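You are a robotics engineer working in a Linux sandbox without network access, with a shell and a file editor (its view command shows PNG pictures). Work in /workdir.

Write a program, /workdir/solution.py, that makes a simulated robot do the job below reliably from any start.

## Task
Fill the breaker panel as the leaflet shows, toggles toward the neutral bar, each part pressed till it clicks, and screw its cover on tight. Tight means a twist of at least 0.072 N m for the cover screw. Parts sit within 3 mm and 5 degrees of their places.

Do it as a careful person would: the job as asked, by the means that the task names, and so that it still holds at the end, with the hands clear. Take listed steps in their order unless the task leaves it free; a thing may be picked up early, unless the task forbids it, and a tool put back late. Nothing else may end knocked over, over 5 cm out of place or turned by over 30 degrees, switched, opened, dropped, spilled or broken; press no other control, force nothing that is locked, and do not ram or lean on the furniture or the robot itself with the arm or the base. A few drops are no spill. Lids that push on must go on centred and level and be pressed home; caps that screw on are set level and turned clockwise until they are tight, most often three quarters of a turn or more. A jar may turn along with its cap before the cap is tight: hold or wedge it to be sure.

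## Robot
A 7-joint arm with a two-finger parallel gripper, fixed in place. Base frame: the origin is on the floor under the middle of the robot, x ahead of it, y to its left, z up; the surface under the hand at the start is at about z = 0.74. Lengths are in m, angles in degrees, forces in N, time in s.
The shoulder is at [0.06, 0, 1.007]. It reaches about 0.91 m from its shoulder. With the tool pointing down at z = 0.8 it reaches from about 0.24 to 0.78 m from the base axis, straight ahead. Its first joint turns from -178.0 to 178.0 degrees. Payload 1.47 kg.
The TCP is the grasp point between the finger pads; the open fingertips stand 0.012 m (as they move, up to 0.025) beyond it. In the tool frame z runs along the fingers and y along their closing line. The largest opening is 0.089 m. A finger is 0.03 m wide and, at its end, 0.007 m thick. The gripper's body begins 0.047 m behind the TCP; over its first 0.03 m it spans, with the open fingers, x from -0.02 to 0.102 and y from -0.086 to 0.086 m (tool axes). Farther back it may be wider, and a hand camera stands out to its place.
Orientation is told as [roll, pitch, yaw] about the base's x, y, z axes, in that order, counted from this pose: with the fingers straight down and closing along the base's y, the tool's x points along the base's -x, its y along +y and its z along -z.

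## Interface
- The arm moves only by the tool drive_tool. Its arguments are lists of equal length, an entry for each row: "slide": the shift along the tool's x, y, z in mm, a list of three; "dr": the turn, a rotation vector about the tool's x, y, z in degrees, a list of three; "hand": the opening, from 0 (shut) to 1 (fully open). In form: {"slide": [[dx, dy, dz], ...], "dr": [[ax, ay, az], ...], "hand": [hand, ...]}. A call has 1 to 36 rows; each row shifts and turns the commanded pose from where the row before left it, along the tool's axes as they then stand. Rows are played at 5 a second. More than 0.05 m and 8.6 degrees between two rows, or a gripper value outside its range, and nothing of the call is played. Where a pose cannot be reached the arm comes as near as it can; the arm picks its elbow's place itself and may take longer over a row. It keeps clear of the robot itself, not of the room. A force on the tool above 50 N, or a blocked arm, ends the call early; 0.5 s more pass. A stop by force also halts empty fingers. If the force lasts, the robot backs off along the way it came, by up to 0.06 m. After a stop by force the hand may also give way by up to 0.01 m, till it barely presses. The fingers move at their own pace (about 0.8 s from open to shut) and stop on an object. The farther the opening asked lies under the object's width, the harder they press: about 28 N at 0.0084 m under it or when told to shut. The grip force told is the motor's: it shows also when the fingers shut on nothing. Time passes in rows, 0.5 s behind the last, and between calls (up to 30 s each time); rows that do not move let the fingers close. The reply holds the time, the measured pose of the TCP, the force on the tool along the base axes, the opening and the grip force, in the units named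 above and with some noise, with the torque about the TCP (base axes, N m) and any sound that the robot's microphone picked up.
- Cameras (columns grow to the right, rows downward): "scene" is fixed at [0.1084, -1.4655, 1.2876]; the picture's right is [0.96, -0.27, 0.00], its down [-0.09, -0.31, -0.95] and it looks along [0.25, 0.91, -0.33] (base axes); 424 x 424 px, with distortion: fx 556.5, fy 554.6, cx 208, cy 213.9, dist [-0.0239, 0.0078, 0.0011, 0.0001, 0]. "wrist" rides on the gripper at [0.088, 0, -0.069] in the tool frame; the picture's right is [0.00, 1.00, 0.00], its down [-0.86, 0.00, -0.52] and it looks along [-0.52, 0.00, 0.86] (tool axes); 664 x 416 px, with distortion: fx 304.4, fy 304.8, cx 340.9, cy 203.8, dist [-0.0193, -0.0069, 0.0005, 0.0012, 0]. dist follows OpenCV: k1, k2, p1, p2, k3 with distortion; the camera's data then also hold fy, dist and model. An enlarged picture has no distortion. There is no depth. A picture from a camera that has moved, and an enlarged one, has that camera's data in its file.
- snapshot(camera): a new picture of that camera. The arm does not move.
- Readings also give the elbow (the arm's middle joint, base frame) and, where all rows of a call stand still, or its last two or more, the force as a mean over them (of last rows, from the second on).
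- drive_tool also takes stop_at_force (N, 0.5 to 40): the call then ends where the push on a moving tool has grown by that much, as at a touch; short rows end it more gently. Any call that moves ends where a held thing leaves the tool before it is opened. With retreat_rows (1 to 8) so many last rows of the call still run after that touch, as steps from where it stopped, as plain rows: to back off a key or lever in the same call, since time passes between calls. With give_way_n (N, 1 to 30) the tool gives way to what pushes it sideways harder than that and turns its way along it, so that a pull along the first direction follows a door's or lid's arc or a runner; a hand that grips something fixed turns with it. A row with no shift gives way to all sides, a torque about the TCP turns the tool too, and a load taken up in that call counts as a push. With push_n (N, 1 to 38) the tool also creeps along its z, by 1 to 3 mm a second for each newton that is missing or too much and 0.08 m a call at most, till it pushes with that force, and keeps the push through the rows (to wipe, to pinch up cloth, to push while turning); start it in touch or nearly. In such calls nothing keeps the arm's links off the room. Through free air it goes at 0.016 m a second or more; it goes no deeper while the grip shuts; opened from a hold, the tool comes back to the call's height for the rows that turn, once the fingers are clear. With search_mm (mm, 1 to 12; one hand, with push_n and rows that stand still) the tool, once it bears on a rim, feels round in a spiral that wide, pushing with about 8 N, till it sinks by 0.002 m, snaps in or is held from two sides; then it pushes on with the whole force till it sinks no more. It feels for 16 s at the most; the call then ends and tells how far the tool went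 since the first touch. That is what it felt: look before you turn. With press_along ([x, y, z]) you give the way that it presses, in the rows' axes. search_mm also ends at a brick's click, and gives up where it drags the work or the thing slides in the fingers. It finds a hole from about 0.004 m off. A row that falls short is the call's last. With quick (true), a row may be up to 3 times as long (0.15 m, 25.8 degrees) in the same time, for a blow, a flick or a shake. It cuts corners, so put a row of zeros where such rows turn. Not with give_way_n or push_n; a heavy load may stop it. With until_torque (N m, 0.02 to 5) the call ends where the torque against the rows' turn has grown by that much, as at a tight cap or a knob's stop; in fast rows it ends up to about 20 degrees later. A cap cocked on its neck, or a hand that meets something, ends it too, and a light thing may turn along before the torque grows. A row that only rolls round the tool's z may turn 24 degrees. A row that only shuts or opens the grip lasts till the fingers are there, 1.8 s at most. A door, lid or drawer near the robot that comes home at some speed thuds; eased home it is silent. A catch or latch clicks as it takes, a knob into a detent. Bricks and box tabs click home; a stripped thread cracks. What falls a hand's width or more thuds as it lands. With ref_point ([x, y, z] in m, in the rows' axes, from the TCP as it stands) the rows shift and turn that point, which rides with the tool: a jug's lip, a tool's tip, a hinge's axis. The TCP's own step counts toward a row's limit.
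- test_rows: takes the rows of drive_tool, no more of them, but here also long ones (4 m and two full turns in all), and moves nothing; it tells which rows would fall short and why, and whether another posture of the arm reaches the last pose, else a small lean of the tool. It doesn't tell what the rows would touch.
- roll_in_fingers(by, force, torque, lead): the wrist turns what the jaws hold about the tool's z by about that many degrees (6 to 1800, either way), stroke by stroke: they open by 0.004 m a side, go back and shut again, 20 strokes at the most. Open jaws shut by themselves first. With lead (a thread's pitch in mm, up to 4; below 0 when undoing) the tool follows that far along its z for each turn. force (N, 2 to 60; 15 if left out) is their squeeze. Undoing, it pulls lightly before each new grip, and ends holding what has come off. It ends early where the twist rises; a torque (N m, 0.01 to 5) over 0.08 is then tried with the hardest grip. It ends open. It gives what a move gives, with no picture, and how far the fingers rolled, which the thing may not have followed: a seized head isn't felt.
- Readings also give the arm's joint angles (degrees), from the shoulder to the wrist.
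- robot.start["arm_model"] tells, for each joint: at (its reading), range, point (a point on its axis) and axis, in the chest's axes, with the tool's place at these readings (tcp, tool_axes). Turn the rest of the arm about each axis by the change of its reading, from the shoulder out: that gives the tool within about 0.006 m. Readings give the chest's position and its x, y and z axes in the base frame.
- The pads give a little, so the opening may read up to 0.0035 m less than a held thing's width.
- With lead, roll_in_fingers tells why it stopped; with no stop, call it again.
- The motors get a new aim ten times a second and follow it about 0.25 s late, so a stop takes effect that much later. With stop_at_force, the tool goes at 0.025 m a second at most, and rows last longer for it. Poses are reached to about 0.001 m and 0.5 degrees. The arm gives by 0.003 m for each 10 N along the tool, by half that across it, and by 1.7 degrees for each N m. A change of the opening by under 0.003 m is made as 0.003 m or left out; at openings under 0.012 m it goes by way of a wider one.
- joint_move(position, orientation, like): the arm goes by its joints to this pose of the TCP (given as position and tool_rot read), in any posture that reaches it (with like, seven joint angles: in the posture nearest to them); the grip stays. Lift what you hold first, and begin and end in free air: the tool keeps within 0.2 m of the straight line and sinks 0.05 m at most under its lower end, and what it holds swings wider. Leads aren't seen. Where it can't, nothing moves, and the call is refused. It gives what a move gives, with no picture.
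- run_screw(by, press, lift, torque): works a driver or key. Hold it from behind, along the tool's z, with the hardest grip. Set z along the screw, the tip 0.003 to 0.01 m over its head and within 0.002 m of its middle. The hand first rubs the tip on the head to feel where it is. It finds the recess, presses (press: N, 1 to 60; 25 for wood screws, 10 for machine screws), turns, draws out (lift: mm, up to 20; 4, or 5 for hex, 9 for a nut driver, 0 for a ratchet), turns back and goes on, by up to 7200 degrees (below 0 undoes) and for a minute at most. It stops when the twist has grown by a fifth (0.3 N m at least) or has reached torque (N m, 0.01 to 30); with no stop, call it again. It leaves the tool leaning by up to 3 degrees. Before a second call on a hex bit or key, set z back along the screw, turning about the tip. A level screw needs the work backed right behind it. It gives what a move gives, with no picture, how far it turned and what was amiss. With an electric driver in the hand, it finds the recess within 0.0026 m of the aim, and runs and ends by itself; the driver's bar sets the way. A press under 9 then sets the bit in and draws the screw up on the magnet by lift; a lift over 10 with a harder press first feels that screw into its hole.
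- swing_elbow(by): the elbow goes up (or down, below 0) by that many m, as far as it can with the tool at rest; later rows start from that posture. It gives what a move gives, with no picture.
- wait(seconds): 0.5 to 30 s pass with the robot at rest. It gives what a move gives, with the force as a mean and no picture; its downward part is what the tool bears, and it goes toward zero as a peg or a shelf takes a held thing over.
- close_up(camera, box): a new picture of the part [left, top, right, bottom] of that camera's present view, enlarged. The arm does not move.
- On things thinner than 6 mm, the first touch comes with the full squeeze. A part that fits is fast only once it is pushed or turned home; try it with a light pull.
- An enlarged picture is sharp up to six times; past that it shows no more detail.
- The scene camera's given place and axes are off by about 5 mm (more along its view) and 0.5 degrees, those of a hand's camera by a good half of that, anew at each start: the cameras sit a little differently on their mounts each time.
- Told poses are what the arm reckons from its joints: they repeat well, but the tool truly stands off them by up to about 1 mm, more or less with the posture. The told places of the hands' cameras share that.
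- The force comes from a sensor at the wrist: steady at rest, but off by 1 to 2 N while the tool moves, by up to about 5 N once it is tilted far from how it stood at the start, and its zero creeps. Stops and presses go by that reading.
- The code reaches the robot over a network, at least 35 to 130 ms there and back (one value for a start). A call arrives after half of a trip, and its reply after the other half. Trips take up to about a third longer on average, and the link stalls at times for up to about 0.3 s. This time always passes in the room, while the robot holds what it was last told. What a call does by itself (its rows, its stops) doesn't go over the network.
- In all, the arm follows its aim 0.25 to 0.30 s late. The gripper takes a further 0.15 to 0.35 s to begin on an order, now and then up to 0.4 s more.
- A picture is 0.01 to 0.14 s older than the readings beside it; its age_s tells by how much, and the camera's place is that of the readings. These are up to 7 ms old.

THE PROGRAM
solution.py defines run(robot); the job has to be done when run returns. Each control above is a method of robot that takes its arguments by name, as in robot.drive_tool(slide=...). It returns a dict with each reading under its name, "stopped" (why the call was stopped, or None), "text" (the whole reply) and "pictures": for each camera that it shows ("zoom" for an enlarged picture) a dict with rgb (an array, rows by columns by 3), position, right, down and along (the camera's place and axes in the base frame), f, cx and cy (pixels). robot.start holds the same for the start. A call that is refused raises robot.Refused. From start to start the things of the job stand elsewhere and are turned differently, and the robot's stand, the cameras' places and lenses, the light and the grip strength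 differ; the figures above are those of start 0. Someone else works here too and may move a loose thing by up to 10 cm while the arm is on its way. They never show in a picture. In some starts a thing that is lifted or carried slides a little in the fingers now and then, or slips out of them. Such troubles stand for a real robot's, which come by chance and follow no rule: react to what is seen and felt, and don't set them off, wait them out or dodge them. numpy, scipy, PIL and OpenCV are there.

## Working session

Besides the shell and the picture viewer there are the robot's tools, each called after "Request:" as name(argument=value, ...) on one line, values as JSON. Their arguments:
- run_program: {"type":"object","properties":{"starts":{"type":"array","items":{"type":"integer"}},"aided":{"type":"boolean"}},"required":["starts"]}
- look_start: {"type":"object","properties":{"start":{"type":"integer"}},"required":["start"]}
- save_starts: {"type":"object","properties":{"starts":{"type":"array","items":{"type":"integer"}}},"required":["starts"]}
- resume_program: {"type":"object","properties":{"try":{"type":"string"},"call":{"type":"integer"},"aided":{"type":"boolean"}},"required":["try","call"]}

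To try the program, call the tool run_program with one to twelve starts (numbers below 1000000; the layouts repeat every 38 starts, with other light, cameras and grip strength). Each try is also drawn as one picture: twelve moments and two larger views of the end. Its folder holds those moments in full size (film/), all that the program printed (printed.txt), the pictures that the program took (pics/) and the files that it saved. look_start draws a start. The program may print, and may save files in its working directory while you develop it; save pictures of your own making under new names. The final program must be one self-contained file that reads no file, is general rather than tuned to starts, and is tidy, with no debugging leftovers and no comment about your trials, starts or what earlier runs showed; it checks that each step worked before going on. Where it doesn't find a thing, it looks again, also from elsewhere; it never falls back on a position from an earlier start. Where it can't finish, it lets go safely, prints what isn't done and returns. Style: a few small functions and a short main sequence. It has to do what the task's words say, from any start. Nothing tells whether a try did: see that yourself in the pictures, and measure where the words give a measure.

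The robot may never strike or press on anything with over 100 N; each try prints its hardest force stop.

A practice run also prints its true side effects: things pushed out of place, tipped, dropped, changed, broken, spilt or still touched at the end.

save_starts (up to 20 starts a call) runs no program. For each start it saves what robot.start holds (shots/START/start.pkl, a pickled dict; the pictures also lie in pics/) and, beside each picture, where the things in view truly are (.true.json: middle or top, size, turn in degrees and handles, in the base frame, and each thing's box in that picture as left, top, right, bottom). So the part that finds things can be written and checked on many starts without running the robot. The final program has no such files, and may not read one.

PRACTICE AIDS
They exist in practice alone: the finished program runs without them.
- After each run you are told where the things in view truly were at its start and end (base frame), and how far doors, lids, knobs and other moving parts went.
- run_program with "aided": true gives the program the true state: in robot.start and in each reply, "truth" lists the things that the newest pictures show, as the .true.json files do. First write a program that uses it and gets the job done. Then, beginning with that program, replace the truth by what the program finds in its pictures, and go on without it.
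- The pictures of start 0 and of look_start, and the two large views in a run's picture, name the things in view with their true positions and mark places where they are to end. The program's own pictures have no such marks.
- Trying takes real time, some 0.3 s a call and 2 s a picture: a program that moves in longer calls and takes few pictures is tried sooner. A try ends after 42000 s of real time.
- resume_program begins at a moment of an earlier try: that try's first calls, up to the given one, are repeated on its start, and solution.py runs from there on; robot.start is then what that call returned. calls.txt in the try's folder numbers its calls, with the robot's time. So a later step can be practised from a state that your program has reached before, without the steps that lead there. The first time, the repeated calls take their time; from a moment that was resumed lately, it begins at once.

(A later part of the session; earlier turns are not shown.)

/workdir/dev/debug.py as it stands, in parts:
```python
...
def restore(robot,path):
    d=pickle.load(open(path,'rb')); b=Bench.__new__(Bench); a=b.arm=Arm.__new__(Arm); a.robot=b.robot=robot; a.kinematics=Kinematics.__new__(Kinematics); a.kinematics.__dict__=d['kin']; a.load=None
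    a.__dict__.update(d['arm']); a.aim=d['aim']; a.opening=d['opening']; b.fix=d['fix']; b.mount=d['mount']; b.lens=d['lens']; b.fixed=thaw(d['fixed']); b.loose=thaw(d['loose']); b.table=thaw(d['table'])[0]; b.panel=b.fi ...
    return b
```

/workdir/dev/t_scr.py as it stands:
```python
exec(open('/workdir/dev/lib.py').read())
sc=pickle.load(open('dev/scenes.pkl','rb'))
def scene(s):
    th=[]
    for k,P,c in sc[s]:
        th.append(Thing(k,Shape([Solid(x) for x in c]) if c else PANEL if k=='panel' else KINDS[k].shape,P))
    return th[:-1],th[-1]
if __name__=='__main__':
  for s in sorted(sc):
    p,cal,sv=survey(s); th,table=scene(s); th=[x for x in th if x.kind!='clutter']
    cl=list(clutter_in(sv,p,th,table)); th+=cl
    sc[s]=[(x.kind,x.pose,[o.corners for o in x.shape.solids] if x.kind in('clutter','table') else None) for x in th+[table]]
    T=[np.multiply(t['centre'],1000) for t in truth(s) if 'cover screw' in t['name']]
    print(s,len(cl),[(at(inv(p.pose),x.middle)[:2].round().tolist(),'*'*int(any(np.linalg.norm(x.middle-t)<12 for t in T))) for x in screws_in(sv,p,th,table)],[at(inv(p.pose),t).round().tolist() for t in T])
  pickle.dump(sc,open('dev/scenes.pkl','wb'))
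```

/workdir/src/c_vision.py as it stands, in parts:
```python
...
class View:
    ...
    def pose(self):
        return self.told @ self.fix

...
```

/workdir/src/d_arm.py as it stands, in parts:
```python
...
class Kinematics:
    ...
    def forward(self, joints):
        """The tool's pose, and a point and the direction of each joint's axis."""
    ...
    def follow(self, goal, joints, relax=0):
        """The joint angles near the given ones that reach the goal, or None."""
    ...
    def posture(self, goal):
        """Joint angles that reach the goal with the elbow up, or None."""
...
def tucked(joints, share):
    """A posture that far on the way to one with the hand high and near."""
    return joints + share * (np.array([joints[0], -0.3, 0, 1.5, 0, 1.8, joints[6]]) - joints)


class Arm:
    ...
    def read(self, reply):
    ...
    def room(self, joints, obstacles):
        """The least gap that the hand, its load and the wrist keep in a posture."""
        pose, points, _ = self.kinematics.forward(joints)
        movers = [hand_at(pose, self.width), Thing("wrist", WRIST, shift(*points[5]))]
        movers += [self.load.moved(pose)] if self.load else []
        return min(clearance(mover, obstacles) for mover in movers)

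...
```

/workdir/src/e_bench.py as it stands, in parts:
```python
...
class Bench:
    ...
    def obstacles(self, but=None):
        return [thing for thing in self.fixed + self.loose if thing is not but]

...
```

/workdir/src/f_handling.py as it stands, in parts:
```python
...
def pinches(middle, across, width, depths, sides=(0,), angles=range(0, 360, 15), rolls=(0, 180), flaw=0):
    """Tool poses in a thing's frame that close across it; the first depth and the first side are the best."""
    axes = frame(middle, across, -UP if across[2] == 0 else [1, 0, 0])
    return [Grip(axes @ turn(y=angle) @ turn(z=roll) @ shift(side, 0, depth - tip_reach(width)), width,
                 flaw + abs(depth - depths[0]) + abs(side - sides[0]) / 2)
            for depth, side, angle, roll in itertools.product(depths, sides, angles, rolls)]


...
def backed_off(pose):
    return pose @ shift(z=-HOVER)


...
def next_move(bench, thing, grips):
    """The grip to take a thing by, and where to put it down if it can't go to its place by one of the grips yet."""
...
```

```bash
cd /workdir; cat src/d_arm.py src/e_bench.py
```

```text
# ---------------------------------------------------------------- the arm

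class Kinematics:
    """The arm's joints, from the model that the robot tells."""

    def __init__(self, start):
        model = start["arm_model"]
        chest = shift(*np.multiply(start["chest position"], 1000))
        chest[:3, :3] = np.transpose(start["chest axes"])
        self.zero = np.radians(model["at"])
        self.low, self.high = np.radians(model["range"]).T + [[0.06], [-0.06]]
        self.points = at(chest, np.multiply(model["point"], 1000))
        self.axes = np.array([unit(chest[:3, :3] @ axis) for axis in model["axis"]])
        self.tool = chest @ frame(np.multiply(model["tcp"], 1000), *model["tool_axes"][1:])

    def forward(self, joints):
        """The tool's pose, and a point and the direction of each joint's axis."""
        T, points, axes = np.eye(4), np.zeros((7, 3)), np.zeros((7, 3))
        for i, change in enumerate(joints - self.zero):
            points[i], axes[i] = at(T, self.points[i]), T[:3, :3] @ self.axes[i]
            T[:3, :3] = T[:3, :3] @ cv2.Rodrigues(self.axes[i] * change)[0]
            T[:3, 3] = points[i] - T[:3, :3] @ self.points[i]
        return T @ self.tool, points, axes

    def follow(self, goal, joints, relax=0):
        """The joint angles near the given ones that reach the goal, or None."""
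        rest = joints
        for step in range(relax + 20):
            T, points, axes = self.forward(joints)
            error = np.r_[(goal - T)[:3, 3] / 250, cv2.Rodrigues(goal[:3, :3] @ T[:3, :3].T)[0].ravel()]
            if step >= relax and np.abs(error).max() < 1e-3:
                return joints
            J = np.vstack([cross(axes, T[:3, 3] - points).T / 250, axes.T])
            back = J.T @ inv(J @ J.T + (2e-4 + 0.02 * error @ error) * np.eye(6))
            change = back @ error + (step < relax) * 0.4 * (np.eye(7) - back @ J) @ (rest - joints)
            joints = np.clip(joints + change / max(1, 2 * np.abs(change).max()), self.low, self.high)
        return None

    def posture(self, goal):
        """Joint angles that reach the goal with the elbow up, or None."""
        wrist = at(goal, [0, 0, -247]) - self.points[0]
        if np.linalg.norm(wrist) > 720:
            return None
        swing = np.arctan2(wrist[1], wrist[0])
        side = np.array([-np.sin(swing), np.cos(swing), 0])
        roll = np.arctan2(-goal[:3, 0] @ side, -goal[:3, 1] @ side)
        for last in (roll, -roll) if abs(roll) > 2.2 else (roll,):
            joints = self.follow(goal, np.array([swing, 0, 0, 1.7, 0, 1.6, np.clip(last, -2.8, 2.8)]), relax=6)
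            if joints is not None:
                return joints
        return None


def tucked(joints, share):
    """A posture that far on the way to one with the hand high and near."""
    return joints + share * (np.array([joints[0], -0.3, 0, 1.5, 0, 1.8, joints[6]]) - joints)


class Arm:
    """The robot's moves; aim is the commanded pose, pose the measured one, load a held thing in the tool frame."""

    def __init__(self, robot):
        self.robot, self.kinematics, self.load = robot, Kinematics(robot.start), None
        self.read(robot.start)
        self.aim, self.opening = self.pose, self.width

    def read(self, reply):
        self.pose = shift(*np.multiply(reply["position"], 1000))
        self.pose[:3, :3] = Rotation.from_euler("xyz", reply["tool_rot"], degrees=True).as_matrix() @ DOWN[:3, :3]
        self.width, self.joints = 1000 * reply["grip_width"], np.radians(reply["joint angles"])
        self.force, self.moment = np.array(reply.get("mean force", reply["force"])), np.array(reply["moment"])
        self.stopped, self.text = reply["stopped"], reply["text"]
        if self.load and (self.width < 3 or "left the tool" in self.text):
            lost, self.load, self.aim = self.load, None, self.pose
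            raise Trouble(f"the {lost.kind} part has slipped out")

    def drive(self, poses, **options):
        """Goes through the poses, a row for each; tells why it was stopped, if it was."""
        for first in range(0, len(poses), 36):
            slides, turns = [], []
            for goal in poses[first:first + 36]:
                step = inv(self.aim) @ goal
                slides.append(step[:3, 3].round(1).tolist())
                turns.append(rotvec(step).round(1).tolist())
                self.aim = self.aim @ shift(*slides[-1]) @ turn(*turns[-1])
            hand = [min(1.0, self.opening / 89)] * len(slides)
            self.read(self.robot.drive_tool(slide=slides, dr=turns, hand=hand, **options))
            if self.stopped:
                self.aim = self.pose
                break
        return self.stopped

    def move(self, goal, step=30.0, **options):
        return self.drive(between(self.aim, goal, step), **options)

    def grip(self, opening):
        self.opening = opening
        self.drive([self.aim] * 2)

    def jump(self, joints):
        """Goes by the joints or, where the robot refuses that, by rows along the same way."""
        goal = self.kinematics.forward(joints)[0]
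        angles = Rotation.from_matrix((goal @ DOWN)[:3, :3]).as_euler("xyz", degrees=True)
        try:
            self.read(self.robot.joint_move(position=(goal[:3, 3] / 1000).tolist(), orientation=angles.tolist(),
                                            like=np.degrees(joints).tolist()))
            self.aim = self.pose if self.stopped else goal
        except self.robot.Refused:
            count = 2 + int(3 * np.abs(joints - self.joints).max())
            marks = [self.aim] + [self.kinematics.forward(q)[0] for q in np.linspace(self.joints, joints, count)[1:]]
            self.drive([pose for pair in zip(marks, marks[1:]) for pose in between(*pair)])
        if self.stopped or gap(self.pose, goal)[0] > 8:
            self.aim = self.pose
            raise Trouble(f"the arm did not get there: {self.stopped}")

    def room(self, joints, obstacles):
        """The least gap that the hand, its load and the wrist keep in a posture."""
        pose, points, _ = self.kinematics.forward(joints)
        movers = [hand_at(pose, self.width), Thing("wrist", WRIST, shift(*points[5]))]
        movers += [self.load.moved(pose)] if self.load else []
        return min(clearance(mover, obstacles) for mover in movers)

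    def way_is_clear(self, stops, obstacles):
        margin = min(15.0, self.room(stops[0], obstacles) - 2, self.room(stops[-1], obstacles) - 2)
        for first, last in zip(stops, stops[1:]):
            count = 2 + int(np.abs(last - first) @ [20, 20, 10, 15, 8, 8, 4])
            if any(self.room(joints, obstacles) < margin for joints in np.linspace(first, last, count)[1:]):
                return False
        return True

    def travel(self, joints, obstacles):
        """Goes to a posture by the lowest way that keeps clear of the obstacles."""
        for shares in sorted(itertools.product((0, 0.15, 0.4, 1), repeat=2), key=sum):
            stops = [tucked(end, share) for end, share in zip((self.joints, joints), shares) if share] + [joints]
            if self.way_is_clear([self.joints] + stops, obstacles):
                for stop in stops:
                    self.jump(stop)
                return
        raise Trouble("no clear way for the arm")


# ---------------------------------------------------------------- looking

STAND = Thing("stand", Shape([cuboid((-200, 150), 130, (0, 750)), cuboid((-30, 150), 90, (750, 1060))]), np.eye(4))


class Bench:
    """The arm, its camera, and all that is known to be on the table."""

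    def __init__(self, robot):
        self.robot, self.arm, self.fix = robot, Arm(robot), np.eye(4)
        self.lens = robot.start["pictures"]["wrist"]
        self.mount = inv(self.arm.pose) @ View(self.lens, self.fix, None).told
        self.panel, self.table, self.fixed, self.loose = None, None, [STAND], []
        self.wanted, self.surveys, self.taken_at = ["cover", *LEAFLET_ORDER, "bar"], 0, None

    def obstacles(self, but=None):
        return [thing for thing in self.fixed + self.loose if thing is not but]

    @contextlib.contextmanager
    def without(self, thing):
        loose, self.loose = self.loose, [other for other in self.loose if other is not thing]
        try:
            yield
        finally:
            self.loose = loose

    def hover(self, pose, away):
        """Goes to the place away from a pose, in a posture from which the arm gets to the pose."""
        kinematics = self.arm.kinematics
        joints = kinematics.posture(pose)
        joints = None if joints is None else kinematics.follow(away(pose), joints)
        if joints is None:
            raise Trouble("the place is out of reach")
        self.arm.travel(joints, self.obstacles())

    def picture(self, target=None, half=None):
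        """A picture of all that lies within half of the target, or of the whole view."""
        size = np.array(self.lens["rgb"].shape[1::-1])
        low, high = np.zeros(2), size
        if target is not None:
            seen = at(inv(self.arm.pose @ self.mount @ self.fix), target)
            middle = self.lens["f"] * seen[:2] / seen[2] + [self.lens["cx"], self.lens["cy"]]
            span = size * np.clip(self.lens["f"] * half / seen[2] / size[1], 0.08, 0.5)
            low = np.clip(middle - span, 0, size - 2 * span)
            high = low + 2 * span
        reply = self.robot.close_up(camera="wrist", box=np.r_[low, high].round().astype(int).tolist())
        return View(reply["pictures"]["zoom"], self.fix, hand_at(self.arm.pose, self.arm.width))

    def viewpoints(self, target, distance, bearing, lean):
        """Tool poses that see the target in the free part of the picture, the best first.

        The camera sits on the side of the hand that bearing gives and looks down, leaning by lean toward the hand.
        """
        outward = turn(z=heading(target - self.arm.kinematics.points[0]))
        sight = self.mount @ turn(x=13) @ shift(z=distance)
        options = itertools.product((0, 12, -12, 24, 36, 48), (0, 20, -20, 45, -45, 90, -90, 180))
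        for tilt, spin in sorted(options, key=lambda option: 2 * abs(option[0]) + abs(option[1])):
            axes = outward @ turn(y=-tilt) @ inv(outward) @ turn(z=bearing + spin) @ turn(y=lean)
            yield shift(*target) @ axes @ frame([0, 0, 0], [-1, 0, 0], -UP) @ inv(sight)

    def look(self, target, half, distance, bearing=None, lean=0, aside=(0, 0, 0)):
        """Takes the camera over the target, or that far aside of it, for a picture of it."""
        bearing = heading(self.arm.pose[:3, 0]) if bearing is None else bearing
        for pose in self.viewpoints(target + aside, distance, bearing, lean):
            joints = self.arm.kinematics.posture(pose)
            if joints is not None and self.arm.room(joints, self.obstacles()) > 25:
                self.arm.travel(joints, self.obstacles())
                return self.picture(target, half)
        raise Trouble("no place to look from")


def find_panel(bench):
    """Finds the panel, and learns the camera's true place from several views of it."""
    pose = panel_in(bench.picture())
    for bearing in (0, -45, 45):
        if pose is None:
            pose = panel_in(bench.look(at(turn(z=bearing), [520, 0, TABLE]), 400, 480, bearing))
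    if pose is None:
        raise Trouble("the panel is not in sight")
    panel = bench.panel = Thing("panel", PANEL, pose)
    behind = Thing("leaflet", Shape([cuboid((200, 500), 330, (0, 280))]), pose)
    bench.fixed = [STAND, panel, behind]
    facing = heading(pose[:3, 0])
    views = [bench.look(at(pose, [0, 0, 20]), 125, distance, facing + side, lean, aside * pose[:3, 1])
             for side, distance, lean, aside in ((90, 230, 28, 0), (0, 250, 0, 110), (0, 250, 0, -110), (0, 250, -22, 0),
                                                 (-90, 330, -12, 0), (-90, 230, 28, 0))]
    if calibrate(panel, views) > 0.8:
        raise Trouble("the views of the panel do not agree")
    bench.fixed[2] = leaflet_in(bench.look(at(pose, [200, 20, 30]), 190, 400, facing, -20), panel) or behind
    return views


def survey(bench):
    """Looks over the whole table, each time from other places, and notes what lies where."""
    pose, aside = bench.panel.pose, 40 * (0, 1, -1)[bench.surveys % 3]
    bench.surveys += 1
    bench.arm.grip(0)
    views = [bench.look(at(pose, [x, y + aside, 10]), 150, 420, heading(pose[:3, 0]))
             for x, y in ((-130, 350), (90, 350), (90, -30), (-130, -30), (-130, -410), (90, -410))]
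    bench.table, bench.loose = bench.table or table_in(views, bench.panel), []
    for kind in bench.wanted:
        bench.loose += filter(None, [spot(views, kind, bench.obstacles(), bench.table)])
    bench.loose += clutter_in(views, bench.panel, bench.obstacles(), bench.table)
    bench.loose += screws_in(views, bench.panel, bench.obstacles(), bench.table)
```

```bash
cd /workdir; cat src/f_handling.py src/g_job.py
```

```text
# ---------------------------------------------------------------- taking and putting down

Grip = collections.namedtuple("Grip", "pose width flaw")
PLAY, HOVER, STEEPEST = 12.0, 75.0, 77.0


def pinches(middle, across, width, depths, sides=(0,), angles=range(0, 360, 15), rolls=(0, 180), flaw=0):
    """Tool poses in a thing's frame that close across it; the first depth and the first side are the best."""
    axes = frame(middle, across, -UP if across[2] == 0 else [1, 0, 0])
    return [Grip(axes @ turn(y=angle) @ turn(z=roll) @ shift(side, 0, depth - tip_reach(width)), width,
                 flaw + abs(depth - depths[0]) + abs(side - sides[0]) / 2)
            for depth, side, angle, roll in itertools.product(depths, sides, angles, rolls)]


def is_sound(shape, grip):
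    """Whether both pads bear on the thing, and nothing else of the hand comes near it."""
    hand, tip = hand_shape(grip.width + 6), tip_reach(grip.width)
    for side in (1 - grip.width / 2, grip.width / 2 - 1):
        pad = [[x, side, tip - back] for x in range(-14, 15, 2) for back in range(1, 30, 2)]
        if 4 * np.sum(shape.distance(at(grip.pose, pad)) < 0) < 45:
            return False
    return min(shape.distance(at(grip.pose, hand.points)).min(),
               hand.distance(at(inv(grip.pose), shape.points)).min()) > 1.4


@functools.lru_cache(maxsize=None)
def grips_for(shape):
    """All the ways to hold a thing of that shape."""
    if shape is COVER:
        grips = (pinches([HANDLE, 0, 12], [1, 0, 0], 12, (6, 2, -2, -5), (0, 8, -8))
                 + pinches([HANDLE, 0, 12], [0, 1, 0], 48, (6, 2, -2, -5), (0, 6, -6), flaw=10))
    elif shape is BAR:
        shape = Shape(BAR.solids[:1])
        grips = [grip for y in (0, 15, -15, 30, -30) for across, width in (([1, 0, 0], 12), ([0, 0, 1], 16))
                 for grip in pinches([0, y, 0], across, width, (3, -1, -5, -9), flaw=abs(y) / 5)]
    else:
        grips = (pinches([0, 0, 26], [1, 0, 0], 72, (7, 2, -2, -6), (0, 7, -7))
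                 + pinches([0, 0, 53], [1, 0, 0], 38, (6, 1, -3, -7), (0, 5, -5, 10, -10), flaw=15)
                 + pinches([12, 0, 30], [0, 0, 1], 60, (7, 2, -2, -6), (0, 6, -6, 12, -12), flaw=20))
    return [grip for grip in grips if is_sound(shape, grip)]


def slant(pose):
    """How far the tool is tilted from straight down."""
    return np.degrees(np.arccos(np.clip(-pose[2, 2], -1, 1)))


def backed_off(pose):
    return pose @ shift(z=-HOVER)


def lifted(pose):
    return shift(z=HOVER) @ pose


def access(bench, pose, width, obstacles, margin):
    """The posture in which the hand works at a pose, with the ways to it from behind and above free; or None."""
    if clearance(hand_at(pose, width), [], 2) < 1.5:
        return None
    ways = between(backed_off(pose), pose, 25) + between(pose, lifted(pose), 25)
    hands = [hand_at(pose, width)] + [hand_at(stop, width + PLAY) for stop in ways]
    if any(clearance(hand, obstacles, margin, table=False) < margin for hand in hands):
        return None
    joints = bench.arm.kinematics.posture(pose)
    if joints is None or any(bench.arm.kinematics.follow(stop, joints) is None
                             for stop in (backed_off(pose), lifted(pose), shift(z=-8) @ pose)):
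        return None
    wrist = Thing("wrist", WRIST, shift(*bench.arm.kinematics.forward(joints)[1][5]))
    return joints if clearance(wrist, obstacles) > 15 else None


def usable(bench, thing, grips, rest, margin):
    """The grips, the best first, by which a thing can be taken as it lies and be put down as rest lies."""
    def level(grip):
        return all(abs(pose[2, 1]) < 0.1 and slant(pose) < STEEPEST
                   for pose in (thing.pose @ grip.pose, rest.pose @ grip.pose))

    def cost(grip):
        return grip.flaw + (slant(thing.pose @ grip.pose) ** 2 + slant(rest.pose @ grip.pose) ** 2) / 200

    for grip in sorted(filter(level, grips), key=cost):
        if (clearance(hand_at(rest.pose @ grip.pose, grip.width), [], 2) >= 1.5
                and access(bench, thing.pose @ grip.pose, grip.width, bench.obstacles(thing), margin) is not None):
            yield grip


def free_places(bench, thing):
    """Open places on the table, the roomiest and nearest first."""
    places = Chart(shift(z=TABLE), (150, 700), (-600, 600), 20).points.reshape(-1, 3)
    room = np.min([inset(bench.table, places)]
                  + [other.shape.distance(at(inv(other.pose), places + 2 * UP)) for other in bench.obstacles(thing)], 0)
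    reach = np.linalg.norm((places - bench.arm.kinematics.points[0])[:, :2], axis=1)
    cost = np.abs(reach - 450) / 6 + np.linalg.norm(places - thing.middle, axis=1) / 15 - np.minimum(room, 90)
    cost[room < thing.shape.radius + 5] = np.inf
    for _ in range(8):
        if np.isfinite(cost.min()):
            place = places[cost.argmin()]
            cost[np.linalg.norm(places - place, axis=1) < 60] = np.inf
            yield place


def stagings(bench, thing, grip, rest):
    """Where a thing held by a grip can be put down turned by rest."""
    for place in free_places(bench, thing):
        outward = unit((place - bench.arm.kinematics.points[0]) * [1, 1, 0])
        staged = [resting(thing.kind, turn(z=angle) @ rest, place) for angle in range(0, 360, 30)]
        for goal in sorted(staged, key=lambda goal: -outward @ (goal.pose @ grip.pose)[:3, :3] @ [1, 0, 3]):
            if access(bench, goal.pose @ grip.pose, grip.width, bench.obstacles(thing), 10) is not None:
                yield goal


def next_rests(thing):
    """How a thing is to be put down next on its way to standing upright."""
    if thing.shape is BAR and abs(thing.pose[2, 1]) < 0.5 and thing.pose[2, 2] < 0.5:
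        return ON_SIDE
    return UPRIGHT


def ways_on(bench, thing, grips, margin):
    """Grips that bring a thing nearer to its place, each with the rest that follows (None for the place)."""
    if thing.pose[2, 2] > 0.5:
        yield from ((grip, None) for grip in usable(bench, thing, grips, thing, margin))
        return
    for rest in next_rests(thing):
        after = resting(thing.kind, rest, TABLE * UP)
        for grip in itertools.islice(usable(bench, thing, grips_for(thing.shape), after, margin), 6):
            yield grip, rest


def ways_aside(bench, thing, margin):
    for grip in itertools.islice(usable(bench, thing, grips_for(thing.shape), thing, margin), 6):
        yield grip, thing.pose


def next_move(bench, thing, grips):
    """The grip to take a thing by, and where to put it down if it can't go to its place by one of the grips yet."""
    for grip, rest in itertools.chain(ways_on(bench, thing, grips, 5), ways_on(bench, thing, grips, 1.5),
                                      ways_aside(bench, thing, 5), ways_aside(bench, thing, 1)):
        if rest is None:
            return grip, None
        for goal in itertools.islice(stagings(bench, thing, grip, rest), 24):
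            with bench.without(thing):
                if any(ways_on(bench, goal, grips, 5)):
                    return grip, goal
    raise Trouble(f"no way to take the {thing.kind} part")


def locate(bench, kind):
    """Looks closely at the handiest part of a kind, and tells how it lies now."""
    known = [thing for thing in bench.loose if thing.kind == kind]
    if not known:
        raise Trouble(f"no {kind} part is in sight")
    old = min(known, key=lambda thing: np.linalg.norm(thing.middle[:2]) - 1000 * thing.pose[2, 2])
    reach = old.shape.radius + 60
    view = bench.look(old.middle, reach, 110 + 1.3 * reach)
    thing = spot([view], kind, bench.obstacles(old), bench.table, near=old.middle)
    if thing is None:
        raise Trouble(f"the {kind} part is no longer where it was")
    old.pose = (rolled_by_studs(view, thing, bench.obstacles(old)) if kind == "bar" else thing).pose
    return old


def take(bench, thing, grip):
    """Checks a thing's place from just behind the grip, takes it and lifts it."""
    arm, others = bench.arm, bench.obstacles(thing)
    arm.grip(grip.width + PLAY)
    bench.hover(thing.pose @ grip.pose, backed_off)
    view = bench.picture(thing.middle, thing.shape.radius + 10)
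    if fit(thing, [view], (3, 3, 0, 0, 0, 3), others, spans=(3, 1.5, 0.8)) < 0.4:
        raise Trouble(f"the {thing.kind} part is not where it was")
    pose = thing.pose @ grip.pose
    if arm.move(pose, 5, stop_at_force=5):
        raise Trouble(f"something is in the way to the {thing.kind} part")
    arm.grip(0)
    if abs(arm.width - grip.width) > 3:
        raise Trouble(f"the fingers missed the {thing.kind} part")
    bench.loose.remove(thing)
    arm.load, bench.taken_at = Thing(thing.kind, thing.shape, inv(grip.pose)), pose
    arm.move(lifted(pose), 15)


def carry(bench, goal):
    """Takes the load over its goal and sees how it sits in the fingers; gives that view."""
    arm = bench.arm
    bench.hover(goal @ inv(arm.load.pose), lifted)
    held = arm.load.moved(arm.pose)
    view = bench.picture(held.middle, held.shape.radius + 25)
    if fit(held, [view], (3, 1.5, 3, 0, 4, 0), spans=(4, 2, 1, 0.6), axes=arm.pose) < 0.5:
        raise Trouble(f"the {held.kind} part has shifted in the fingers")
    arm.load = held.moved(inv(arm.pose))
    return view


def release(bench, things):
    """Opens the fingers, notes the load among the things, and backs off."""
    arm = bench.arm
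    things.append(arm.load.moved(arm.pose))
    arm.load = None
    arm.grip(arm.width + PLAY)
    arm.move(backed_off(arm.aim), 15)
    return things[-1]


def put(bench, goal):
    """Sets the load down on the table."""
    arm = bench.arm
    carry(bench, goal.pose)
    pose = goal.pose @ inv(arm.load.pose)
    if arm.move(shift(z=4) @ pose, 5, stop_at_force=5):
        raise Trouble(f"something is in the way of the {goal.kind} part")
    arm.move(shift(z=-3) @ pose, 1, stop_at_force=2.5)
    thing = release(bench, bench.loose)
    thing.pose = goal.pose
    return thing


def fetch(bench, kind, grips):
    """Gets a part into the hand by one of the grips, by way of the table as often as that takes."""
    thing = locate(bench, kind)
    for _ in range(5):
        grip, goal = next_move(bench, thing, grips)
        take(bench, thing, grip)
        if goal is None:
            return
        thing = put(bench, goal)
    raise Trouble(f"the {kind} part does not come upright")


def recover(bench):
    """Puts a load back where it was taken, and gets the hand clear."""
    arm = bench.arm
    if arm.load:
        arm.move(lifted(arm.aim), 10)
        bench.hover(bench.taken_at, lifted)
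        arm.move(shift(z=-3) @ bench.taken_at, 3, stop_at_force=3)
        release(bench, bench.loose)
    elif arm.pose[2, 3] < TABLE + 110:
        arm.grip(min(89, arm.width + PLAY))
        arm.move(backed_off(arm.aim), 10)


# ---------------------------------------------------------------- the job

def line_up(bench, place):
    """Carries the load over a place in the panel; gives the tool's pose for it, as one picture of both shows it."""
    arm = bench.arm
    view = carry(bench, bench.panel.pose @ place)
    others = bench.obstacles(bench.panel) + [arm.load.moved(arm.pose)]
    fit(bench.panel, [view], (0.5, 0.5, 0, 0, 0, 0.1), others, spans=(1.5, 0.8))
    return bench.panel.pose @ place @ inv(arm.load.pose)


def press_home(bench, place, aside=0):
    """Lowers the load, that far aside at first, and presses it into its place till it clicks."""
    arm, kind = bench.arm, bench.arm.load.kind
    for _ in range(3):
        pose = line_up(bench, place)
        beside = shift(*aside * bench.panel.pose[:3, 1]) @ pose
        arm.move(shift(z=HOVER - 5) @ beside)
        if arm.move(shift(z=8) @ beside, 5, stop_at_force=5):
            raise Trouble(f"something is in the way of the {kind} part")
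        arm.drive([shift(z=8) @ pose] * 2)
        arm.move(shift(z=-22) @ pose, 1.5, stop_at_force=40)
        if "snap" in arm.text:
            bench.wanted.remove(kind)
            release(bench, bench.fixed).pose = bench.panel.pose @ place
            return
        arm.move(lifted(pose), 10)
    raise Trouble(f"the {kind} part did not click")


def fit_bar(bench):
    fetch(bench, "bar", pinches([0, 0, 0], [1, 0, 0], 12, [0], angles=[0]))
    place = shift(TROUGH, 0, 26)
    press_home(bench, place)


def fit_breaker(bench, kind, y):
    fetch(bench, kind, pinches([0, 0, 53], [1, 0, 0], 38, [7], [5], angles=[0], rolls=[180]))
    press_home(bench, shift(0, y, SOCKET), aside=-3)


def persist(bench, step, *arguments):
    """Does a step; after each trouble it gets the hand clear, looks at the table anew and tries again."""
    for _ in range(4):
        try:
            return step(bench, *arguments)
        except Trouble as trouble:
            print(f"Trying again: {trouble}.")
            recover(bench)
            survey(bench)
    step(bench, *arguments)
```

```bash
cd /workdir; cat dev/debug.py dev/m1.py dev/m2.py dev/lib.py dev/show.py
```

```text
# ======== dev only
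import pickle, time, sys, glob, traceback
class Rec:
    def __init__(s,r): s.r=r; s.start=r.start; s.Refused=r.Refused; s.n=0; s.clock=0; s.log=open('log.txt','w'); s.views=[]
    def __getattr__(s,name):
        f=getattr(s.r,name)
        def g(**k):
            try: r=f(**k)
            except s.Refused as e: s.log.write(f'   refused {name} {str(e)[:80]}\n'); raise
            s.n+=1; s.clock=r.get('clock',s.clock); s.last=r
            if 'position' in r:
                ex=[l[:70] for l in r['text'].split('\n') if not l.startswith(('clock','position','tool_rot','force','mean force','moment','grip_','joint','elbow','chest'))]
                o={a:b for a,b in k.items() if a not in('slide','dr','hand','position','orientation','like')}
                s.log.write(f"  {s.n} {s.clock} {name[:5]}{len(k.get('hand',[]))} {o or ''} {np.round(np.multiply(r['position'],1000),1).tolist()} {r['tool_rot']} F{r.get('mean force',r['force'])} M{r['moment']} w{r['grip_width']*1000:.1f} {ex or ''}\n"); s.log.flush()
            return r
        return g
R=None
def log(*a):
    t=' '.join(str(np.round(x,2).tolist()) if isinstance(x,(np.ndarray,float,np.floating)) else str(x) for x in a); R.log.write(f'[{R.n} {R.clock}] {t}\n'); R.log.flush()
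def six(T): return np.r_[T[:3,3],rotvec(T)].round(1)
_pic=Bench.picture
def picture(s,*a,**k):
    v=_pic(s,*a,**k); v.n=R.n; cv2.imwrite(f'v{R.n:04d}.png',v.rgb.astype(np.uint8)[:,:,::-1])
    R.views.append(dict(n=R.n,told=v.told,f=v.f,centre=v.centre,hand=v.hand.pose,w=s.arm.width,fix=s.fix.copy(),who=sys._getframe(1).f_code.co_name+'<'+sys._getframe(2).f_code.co_name,things=freeze(s.fixed+s.loose),load=freeze([s.arm.load] if s.arm.load else []),table=freeze([s.table] if s.table else []),fits=[]))
    pickle.dump(R.views,open('views.pkl','wb')); return v
Bench.picture=picture
def freeze(ts): return [(x.kind,x.pose.copy(),None if x.shape is PANEL or (x.kind in KINDS and x.shape is KINDS[x.kind].shape) else [o.corners for o in x.shape.solids]) for x in ts]
def thaw(ts): return [Thing(k,Shape([Solid(x) for x in c]) if c else PANEL if k=='panel' else KINDS[k].shape,P) for k,P,c in ts]
_fit=fit
def fit(thing,views,slack,*a,**k):
    P=thing.pose.copy(); q=_fit(thing,views,slack,*a,**k); who=sys._getframe(1).f_code.co_name
    if who not in('spot','calibrate','leaflet_in'):
        A=k.get('axes'); A=np.eye(4) if A is None else A; C=shift(*at(P,thing.shape.middle)); C[:3,:3]=A[:3,:3]
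        log('fit',who,thing.kind,'q',q,six(inv(C)@thing.pose@inv(P)@C)); R.views[-1]['fits'].append((thing.kind,P,thing.pose.copy(),q)); pickle.dump(R.views,open('views.pkl','wb'))
    return q
def traced(name):
    f=globals()[name]
    def g(*a,**k):
        t=time.process_time()
        try: r=f(*a,**k)
        except Trouble as e: log(name,'TROUBLE',e); raise
        if name=='next_move': log(name,a[1].kind,a[1].middle.round(),'w',r[0].width,'flaw',r[0].flaw,'slant',slant(a[1].pose@r[0].pose),*(('->',slant(r[1].pose@r[0].pose),r[1].middle.round()) if r[1] else ()),'cpu',time.process_time()-t)
        elif name=='locate': log(name,r.kind,r.middle.round(1),'up',r.pose[2,:3].round(1))
        elif name=='survey': log(name,[(x.kind,*x.middle[:2].round().astype(int).tolist()) for x in a[0].loose],'cpu',time.process_time()-t)
        elif name=='calibrate': log(name,r,six(a[0].pose))
        return r
    globals()[name]=g
for name in ('next_move','locate','survey','calibrate','take','put','press_home','recover'): traced(name)
def checkpoint(b,tag):
    pickle.dump(dict(n=R.n,fix=b.fix,mount=b.mount,lens={k:v for k,v in b.lens.items()},fixed=freeze(b.fixed),loose=freeze(b.loose),table=freeze([b.table]),wanted=b.wanted,aim=b.arm.aim,opening=b.arm.opening,pose=b.arm.pose,kin=b.arm.kinematics.__dict__,last={k:v for k,v in R.last.items() if k!='pictures'},arm={k:getattr(b.arm,k) for k in('pose','width','joints','force','moment','stopped','text')}),open(f'ck_{tag}.pkl','wb')); log('CHECKPOINT',tag)
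def restore(robot,path):
    d=pickle.load(open(path,'rb')); b=Bench.__new__(Bench); a=b.arm=Arm.__new__(Arm); a.robot=b.robot=robot; a.kinematics=Kinematics.__new__(Kinematics); a.kinematics.__dict__=d['kin']; a.load=None
    a.__dict__.update(d['arm']); a.aim=d['aim']; a.opening=d['opening']; b.fix=d['fix']; b.mount=d['mount']; b.lens=d['lens']; b.fixed=thaw(d['fixed']); b.loose=thaw(d['loose']); b.table=thaw(d['table'])[0]; b.panel=b.fixed[1]; b.wanted=d['wanted']; b.surveys=1; R.n=d['n']
    return b
def run(robot):
    global R; R=robot=Rec(robot)
    b=Bench(robot); find_panel(b); survey(b); checkpoint(b,'survey')
    try:
        fit_bar(b); checkpoint(b,'bar')
    except Trouble as e: print(e); log('END',e); recover(b); survey(b)
    try:
        for k,y in list(zip(LEAFLET_ORDER,SLOTS))[:3]:
            persist(b,fit_breaker,k,y); checkpoint(b,f'{k}{y:.0f}')
    except Trouble as e: print(e); log('END',e)
def press(arm):
    for _ in range(10):
        arm.move(shift(*0.15 * arm.force[:2], -3) @ arm.aim)
        if 'snap' in arm.text or arm.stopped: break
def run(robot):
    global R; R=robot=Rec(robot)
    b=restore(robot,'/workdir/runs/023_start13/ck_survey.pkl'); arm=b.arm
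    for s,d in (([[0,0,20]]*3,[[0,0,0]]*3),([[0,0,20],[0,0,0],[0,0,0],[0,0,0]],[[0,0,0],[0,0,150],[0,0,150],[0,0,150]]),([[0,0,20],[600,0,0]],[[0,0,0]]*2)):
        print(robot.test_rows(slide=s,dr=d,hand=[0]*len(s))) if 0 else print(robot.r.test_rows(slide=s,dr=d,hand=[0]*len(s)))
    fetch(b, 'blue', pinches([0, 0, 53], [1, 0, 0], 38, [7], [5], angles=[0], rolls=[180]))
    pose=line_up(b,shift(0,SLOTS[0],SOCKET)); arm.move(shift(z=8)@pose,5,stop_at_force=5); b.picture(arm.load.moved(arm.pose).middle,75); arm.move(shift(z=3)@pose); press(arm); release(b,b.fixed)
    fetch(b, "bar", pinches([0, 0, 0], [1, 0, 0], 12, [0], angles=[0]))
    pose=line_up(b,shift(TROUGH,0,26)); log('pose',six(pose)); arm.move(shift(z=8)@pose,5,stop_at_force=5); b.picture(arm.load.moved(arm.pose).middle,75); arm.move(shift(z=-8)@pose,1,stop_at_force=3); press(arm); release(b,b.fixed)
    for az in (0,90): b.look(at(b.panel.pose,[TROUGH,0,26]),70,200,heading(b.panel.pose[:3,0])+az,25)
import pickle,time,glob,json,sys,os
exec(''.join(open(f).read() for f in sorted(glob.glob('/workdir/src/*.py'))))
def mk(d,fix,w=89):
    T=d['told']; return View(dict(position=T[:3,3]/1000,down=T[:3,1],along=T[:3,2],f=d['f'],cx=d['centre'][0],cy=d['centre'][1],rgb=d['rgb']),fix,hand_at(d['hand'],d.get('w',w)))
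def draw(v,things,scale=1):
    im=cv2.resize(v.rgb.astype(np.uint8)[:,:,::-1],None,fx=scale,fy=scale,interpolation=cv2.INTER_CUBIC)
    for t in things:
        m,h=edge_pieces(v,t,[])
        for a,b in zip(v.pixels(at(t.pose,m-h)),v.pixels(at(t.pose,m+h))):
            cv2.line(im,tuple((((a+.5)*scale-.5)*16).round().astype(int)),tuple((((b+.5)*scale-.5)*16).round().astype(int)),(0,255,0) if t.kind!='other' else (255,0,255),1,cv2.LINE_AA,4)
    return im
def sheet(ims,n,out='/tmp/a.png',s=1):
    ims=[cv2.resize(i,None,fx=s,fy=s,interpolation=cv2.INTER_AREA) for i in ims]
    h=max(i.shape[0] for i in ims);w=max(i.shape[1] for i in ims)
    M=np.zeros((h*((len(ims)+n-1)//n),w*n,3),np.uint8)
    for k,i in enumerate(ims): M[k//n*h:k//n*h+i.shape[0],k%n*w:k%n*w+i.shape[1]]=i
    cv2.imwrite(out,M)
def survey(s):
    f=sorted(glob.glob(f'/workdir/runs/*_start{s}/survey.pkl'))[-1]; d=pickle.load(open(f,'rb'))
    fix=np.eye(4); cal=[mk(x,fix) for x in d['cal']]; sv=[mk(x,fix,0) for x in d['survey']]
    p=Thing('panel',PANEL,pickle.load(open('/workdir/dev/panels.pkl','rb'))[s]); p.pose[2,3]=740; calibrate(p,cal+([sv[2]] if len(cal)<6 else [])); survey.leaflet=mk(d['leaflet'],fix) if 'leaflet' in d else None
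    return p,cal,sv

def truth(s):
    out={}
    for c in ('scene','wrist'):
        for t in json.load(open(f'/workdir/shots/{s}/pics/000_{c}.true.json'))['things']: out[tuple(t['centre'])]=t
    return list(out.values())
def dims(make,p0,cases,spans=(1.5,1,.6,.6),free=(1,1,0,0,0,1)):
    """cases: list of (view, pose, others); make(params)->(lines, occluding shape or None). Fits params and a small pose change per case."""
    p=np.array(p0,float); n=len(p); fr=np.nonzero(free)[0]; X=np.zeros((len(cases),6))
    for span in spans:
        lines,occ=make(p); lines=np.array(lines,float); mid,half,idx=pieces(lines,7); frac=np.linalg.norm(mid-lines[idx,0],axis=1)/np.linalg.norm(lines[idx,1]-lines[idx,0],axis=1); M=[]
        for k,(v,pose,others) in enumerate(cases):
            P=pose@motion(X[k]); ok=v.sees(at(P,mid),others+([Thing('x',occ,P)] if occ else []))
            if ok.sum()<6: continue
            f,ac,w=edges_near(v,at(P,mid[ok]),half[ok]@P[:3,:3].T,span); M.append((k,ok,f,ac,w/v.scale(P[:3,3])/(.3*span)))
        def res(x):
            L=np.array(make(x[:n],True)[0] if make.__code__.co_argcount>1 else make(x[:n])[0],float); m=L[idx,0]+(L[idx,1]-L[idx,0])*frac[:,None]; X[:,fr]=x[n:].reshape(len(cases),-1)
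            return np.concatenate([((cases[k][0].pixels(at(cases[k][1]@motion(X[k]),m[ok]))-f)*ac).sum(1)*w for k,ok,f,ac,w in M]+[(x[:n]-p0)/3,x[n:]/2])
        x=least_squares(res,np.r_[p,X[:,fr].ravel()],loss='cauchy',max_nfev=12).x; res(x); p=x[:n]
    return p,X
def thaw(ts): return [Thing(k,Shape([Solid(x) for x in c]) if c else PANEL if k=='panel' else KINDS[k].shape,P) for k,P,c in ts]
def views_of(run,who=''):
    out=[]
    for f in sorted(glob.glob(f'/workdir/runs/{run}/views.pkl')):
        for d in pickle.load(open(f,'rb')):
            if who in d['who']:
                d['rgb']=cv2.imread(os.path.dirname(f)+f"/v{d['n']:04d}.png")[:,:,::-1]; v=mk(d,d['fix']); v.d=d; v.tag=f"{f.split('/')[-2]}:{d['n']}"; out.append(v)
    return out
def label(im,t): cv2.putText(im,t,(4,16),0,.55,(0,255,255),1,cv2.LINE_AA); return im
# show.py run who [ncol scale]: overlays the last fit of each view
exec(open('/workdir/dev/lib.py').read())
V=views_of(sys.argv[1],sys.argv[2]); n=int(sys.argv[3]) if len(sys.argv)>3 else 3; sc=float(sys.argv[4]) if len(sys.argv)>4 else 1
if len(sys.argv)>5: V=[v for v in V if str(v.d['n']) in sys.argv[5].split(',')]
sheet([label(draw(v,thaw([(f[0],f[2],None) for f in v.d['fits']])),v.tag+' '+v.d['who']+''.join(f' {f[3]:.2f}' for f in v.d['fits'])) for v in V[:24]],n,s=sc)
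```

View /workdir/start0/pics/000_wrist.png

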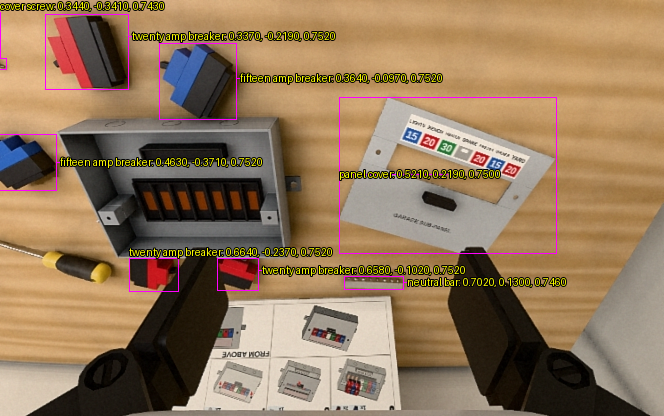

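```bash
cd /workdir; ls runs | tail -30; cat dev/t_plan.py; nproc; free -g; tail -20 runs/024_start13/log.txt; cat shots/0/pics/000_wrist.true.json | head -c 2500
```

```text
019_start3
019_start4
019_start5
019_start6
019_start7
019_start8
020_start11
020_start12
020_start13
020_start14
020_start15
020_start16
020_start17
020_start18
020_start19
020_start4
020_start8
020_start9
021_start15
021_start16
021_start18
021_start9
022_start9
023_start13
023_start15
023_start16
023_start17
023_start18
023_start9
024_start13
__name__='x'
exec(open('/workdir/dev/t_scr.py').read())
class FakeRobot:
    def __init__(s,n): s.start=pickle.load(open(f'/workdir/shots/{n}/start.pkl','rb'))
def bench_of(s):
    b=Bench(FakeRobot(s)); th,table=scene(s); b.panel=th[0]; b.table=table; b.fixed=[STAND]+th[:2]; b.loose=th[2:]; return b
NOSE=pinches([0,0,53],[1,0,0],38,(7,),(-5,),(0,),(0,)); NOSE=[g for g in pinches([0,0,53],[1,0,0],38,(7,),(5,),(0,)) if g.pose[1,0]<0]
BARG=pinches([0,0,0],[1,0,0],12,(3,),(0,),(0,))
COVG=[g for g in grips_for(COVER) if slant(g.pose)<35]
if len(sys.argv)>1 and sys.argv[1].isdigit():
  t=time.time(); print(len(grips_for(BREAKER)),len(grips_for(BLANK)),len(grips_for(BAR)),len(COVG),time.time()-t,NOSE[0].pose.round(1))
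  for s in map(int,sys.argv[1:]):
    b=bench_of(s); print('start',s)
    for k in ['bar',*LEAFLET_ORDER,'cover']:
        G={'bar':BARG,'cover':COVG}.get(k,NOSE); log=[]; t=time.time()
        for th in sorted([x for x in b.loose if x.kind==k],key=lambda x:np.linalg.norm(x.middle)):
          try:
            log.append(f'r{np.linalg.norm(th.middle[:2]-[60,0]):.0f}')
            for n in range(6):
                g,goal=next_move(b,th,G)
                log.append(f'w{g.width}f{g.flaw:.0f}:{slant(th.pose@g.pose):.0f}'+(f'>{slant(goal.pose@g.pose):.0f}' if goal else ''))
                if goal is None: break
                th.pose=goal.pose
            b.loose.remove(th); break
          except Trouble as e: log.append('FAIL')
        print('  ',k,round(time.time()-t,1),' '.join(log))
2
               total        used        free      shared  buff/cache   available
Mem:               3           0           3           0           0           3
Swap:              0           0           0
  29 43.4 joint0  [476.0, 37.8, 907.8] [0.2, 18.2, -134.5] F[0.2, 0.0, 0.0] M[0.0, 0.03, 0.0] w0.0 
[30 43.4] locate blue [518.0, 81.0, 752.2] up [0.0, -1.0, 0.0]
[30 43.4] next_move blue [518.0, 81.0, 752.0] w 72 flaw 3.5 slant 30.0 -> 60.0 [510.0, 60.0, 775.0] cpu 1.64
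  31 47.8 drive2  [476.0, 38.0, 907.9] [0.2, 18.2, -134.5] F[0.14, 0.02, 0.06] M[0.0, 0.02, -0.01] w83.5 
  32 50.3 joint0  [494.9, 96.4, 830.2] [-0.1, -29.9, -32.0] F[0.1, -0.1, 0.2] M[-0.02, 0.03, 0.01] w83.5 
[33 50.3] fit take blue q 0.8999999761581421 [0.2, 0.5, 0.0, 0.0, 0.0, 0.0]
  34 54.0 drive15 {'stop_at_force': 5} [526.3, 75.8, 765.3] [-0.1, -29.8, -32.2] F[0.2, -0.2, -0.1] M[-0.03, 0.03, 0.01] w83.5 
  35 55.7 drive2  [526.6, 76.3, 765.3] [-0.1, -29.7, -32.3] F[0.04, -0.12, 0.13] M[-0.01, 0.02, 0.0] w72.0 
  36 57.3 drive5  [526.9, 76.0, 840.0] [-0.1, -29.7, -32.3] F[0.2, -0.1, -1.1] M[-0.03, 0.04, 0.0] w72.0 
  37 62.0 joint0  [498.6, 53.1, 840.3] [0.0, 60.0, -149.8] F[-0.1, 0.2, -1.6] M[-0.08, -0.03, -0.1] w72.0 
[38 62.0] fit carry blue q 0.800000011920929 [3.2, 0.2, -3.2, 0.0, 2.0, -0.0]
  39 65.9 drive15 {'stop_at_force': 5} [499.8, 53.8, 766.2] [0.2, 58.0, -150.1] F[0.0, 0.6, 0.0] M[-0.01, -0.03, -0.08] w72.0 
  40 67.0 drive7 {'stop_at_force': 2.5} [499.6, 53.5, 766.2] [0.2, 57.9, -150.1] F[-0.1, -0.1, 0.7] M[-0.02, 0.0, -0.06] w72.0 ['stopped in row 3: the force on the tool changed by as much as was aske']
  41 68.4 drive2  [499.6, 53.5, 766.3] [0.2, 57.9, -150.1] F[0.04, 0.02, -0.33] M[-0.06, -0.03, -0.05] w83.5 
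  42 70.2 drive6  [443.6, 22.3, 805.5] [0.2, 57.9, -150.1] F[0.1, 0.0, -0.3] M[-0.05, -0.02, -0.05] w83.5 
[42 70.2] next_move blue [510.0, 60.0, 775.0] w 38 flaw 0.0 slant 0.0 cpu 0.01
  43 71.9 drive2  [444.8, 22.5, 805.4] [0.2, 57.9, -149.7] F[-0.02, 0.01, -0.36] M[-0.05, -0.02, -0.07] w49.7 
[43 71.9] take TROUBLE no clear way for the arm
{"time_s": 0.0, "things": [{"name": "panel cover", "centre": [0.521, 0.219, 0.75], "size": [0.25, 0.19, 0.021], "yaw": 71.0, "tilt": 0, "foot_top_z": [0.74, 0.761], "box": [339, 97, 556, 253]}, {"name": "fifteen amp breaker", "centre": [0.463, -0.371, 0.752], "size": [0.025, 0.072, 0.072], "yaw": 20.0, "tilt": 90, "foot_top_z": [0.74, 0.765], "box": [-12, 134, 56, 190]}, {"name": "twenty amp breaker", "centre": [0.658, -0.102, 0.752], "size": [0.025, 0.072, 0.072], "yaw": -25.0, "tilt": 90, "foot_top_z": [0.74, 0.765], "box": [217, 258, 258, 290]}, {"name": "thirty amp breaker", "centre": [0.609, -0.637, 0.752], "size": [0.025, 0.072, 0.072], "yaw": -41.0, "tilt": 90, "foot_top_z": [0.74, 0.765]}, {"name": "blank filler", "centre": [0.411, -0.581, 0.752], "size": [0.025, 0.072, 0.061], "yaw": -123.0, "tilt": 90, "foot_top_z": [0.74, 0.765]}, {"name": "twenty amp breaker", "centre": [0.337, -0.219, 0.752], "size": [0.025, 0.072, 0.072], "yaw": 91.0, "tilt": 90, "foot_top_z": [0.74, 0.765], "box": [45, 14, 128, 89]}, {"name": "fifteen amp breaker", "centre": [0.364, -0.097, 0.752], "size": [0.025, 0.072, 0.072], "yaw": 52.0, "tilt": 90, "foot_top_z": [0.74, 0.765], "box": [159, 43, 236, 119]}, {"name": "twenty amp breaker", "centre": [0.664, -0.237, 0.752], "size": [0.025, 0.072, 0.072], "yaw": -109.0, "tilt": 90, "foot_top_z": [0.74, 0.765], "box": [129, 258, 178, 291]}, {"name": "neutral bar", "centre": [0.702, 0.13, 0.746], "size":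 [0.1, 0.012, 0.016], "yaw": -94.0, "tilt": 90, "foot_top_z": [0.74, 0.752], "box": [344, 276, 403, 289]}, {"name": "cover screw", "centre": [0.344, -0.341, 0.743], "size": [0.009, 0.009, 0.018], "yaw": 116.0, "tilt": 80, "foot_top_z": [0.736, 0.751], "box": [-9, 58, 6, 69]}]}
```

```bash
cd /workdir; cat > dev/t_way.py <<'EOF'
exec(open('/workdir/dev/lib.py').read())
import types
src=open('/workdir/dev/debug.py').read()
exec(src[src.index('def restore'):])
R=types.SimpleNamespace()
b=restore(None,'/workdir/runs/023_start13/ck_survey.pkl'); arm=b.arm; K=arm.kinematics
th=min([t for t in b.loose if t.kind=='blue'],key=lambda t:np.linalg.norm(t.middle-[518,81,752]))
G=pinches([0, 0, 53], [1, 0, 0], 38, [7], [5], angles=[0], rolls=[180])
g,goal=next_move(b,th,G); th.pose=goal.pose
P=goal.pose@g.pose; j=K.follow(backed_off(P),K.posture(P)); arm.joints=j; arm.width=49.7
g2,_=next_move(b,th,G); P2=th.pose@g2.pose; j2=K.follow(backed_off(P2),K.posture(P2))
print(np.degrees(j).round(),np.degrees(j2).round())
for shares in sorted(itertools.product((0, 0.15, 0.4, 1), repeat=2), key=sum):
    stops = [j]+[tucked(end, share) for end, share in zip((j, j2), shares) if share] + [j2]
    print(shares,[round(min(arm.room(q,b.obstacles()) for q in np.linspace(a,c,30))) for a,c in zip(stops,stops[1:])],arm.room(j,b.obstacles()),arm.room(j2,b.obstacles()))
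print([K.forward(tucked(j,s))[0][:3,3].round() for s in (0,.15,.4,1)])
print(np.degrees(K.low).round(),np.degrees(K.high).round(),K.points.round(),K.axes.round(2))
EOF
python3 dev/t_way.py
```

```text
[  43.    2.  -56.  163.  129.   51. -165.] [  7.   2.   0. 129.  -0.  49. 157.]
(0, 0) [10] 30.0 30.0
(0, 0.15) [6, 30] 30.0 30.0
(0.15, 0) [8, 18] 30.0 30.0
(0.15, 0.15) [8, 30, 30] 30.0 30.0
(0, 0.4) [5, 30] 30.0 30.0
(0.4, 0) [11, 30] 30.0 30.0
(0.15, 0.4) [8, 30, 30] 30.0 30.0
(0.4, 0.15) [11, 30, 30] 30.0 30.0
(0.4, 0.4) [11, 30, 30] 30.0 30.0
(0, 1) [10, 30] 30.0 30.0
(1, 0) [12, 30] 30.0 30.0
(0.15, 1) [8, 30, 30] 30.0 30.0
(1, 0.15) [12, 30, 30] 30.0 30.0
(0.4, 1) [11, 30, 30] 30.0 30.0
(1, 0.4) [12, 30, 30] 30.0 30.0
(1, 1) [12, 30, 30] 30.0 30.0
[array([443.,  21., 803.]), array([497., 129., 898.]), array([ 457.,  274., 1038.]), array([ 327.,  249., 1265.])]
[-172. -113. -172.    0. -172.  -92. -172.] [172. 115. 172. 178. 172. 175. 172.] [[  60.   -0. 1007.]
 [  60.   -0. 1007.]
 [  27. -206. 1212.]
 [  66. -185. 1240.]
 [ 330.   25. 1338.]
 [ 330.   25. 1338.]
 [ 384.   78. 1241.]] [[ 0.    0.    1.  ]
 [-0.99  0.16  0.  ]
 [-0.11 -0.7   0.7 ]
 [-0.65  0.59  0.48]
 [ 0.71  0.7   0.09]
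 [-0.71  0.71 -0.  ]
 [ 0.   -0.   -1.  ]]
```

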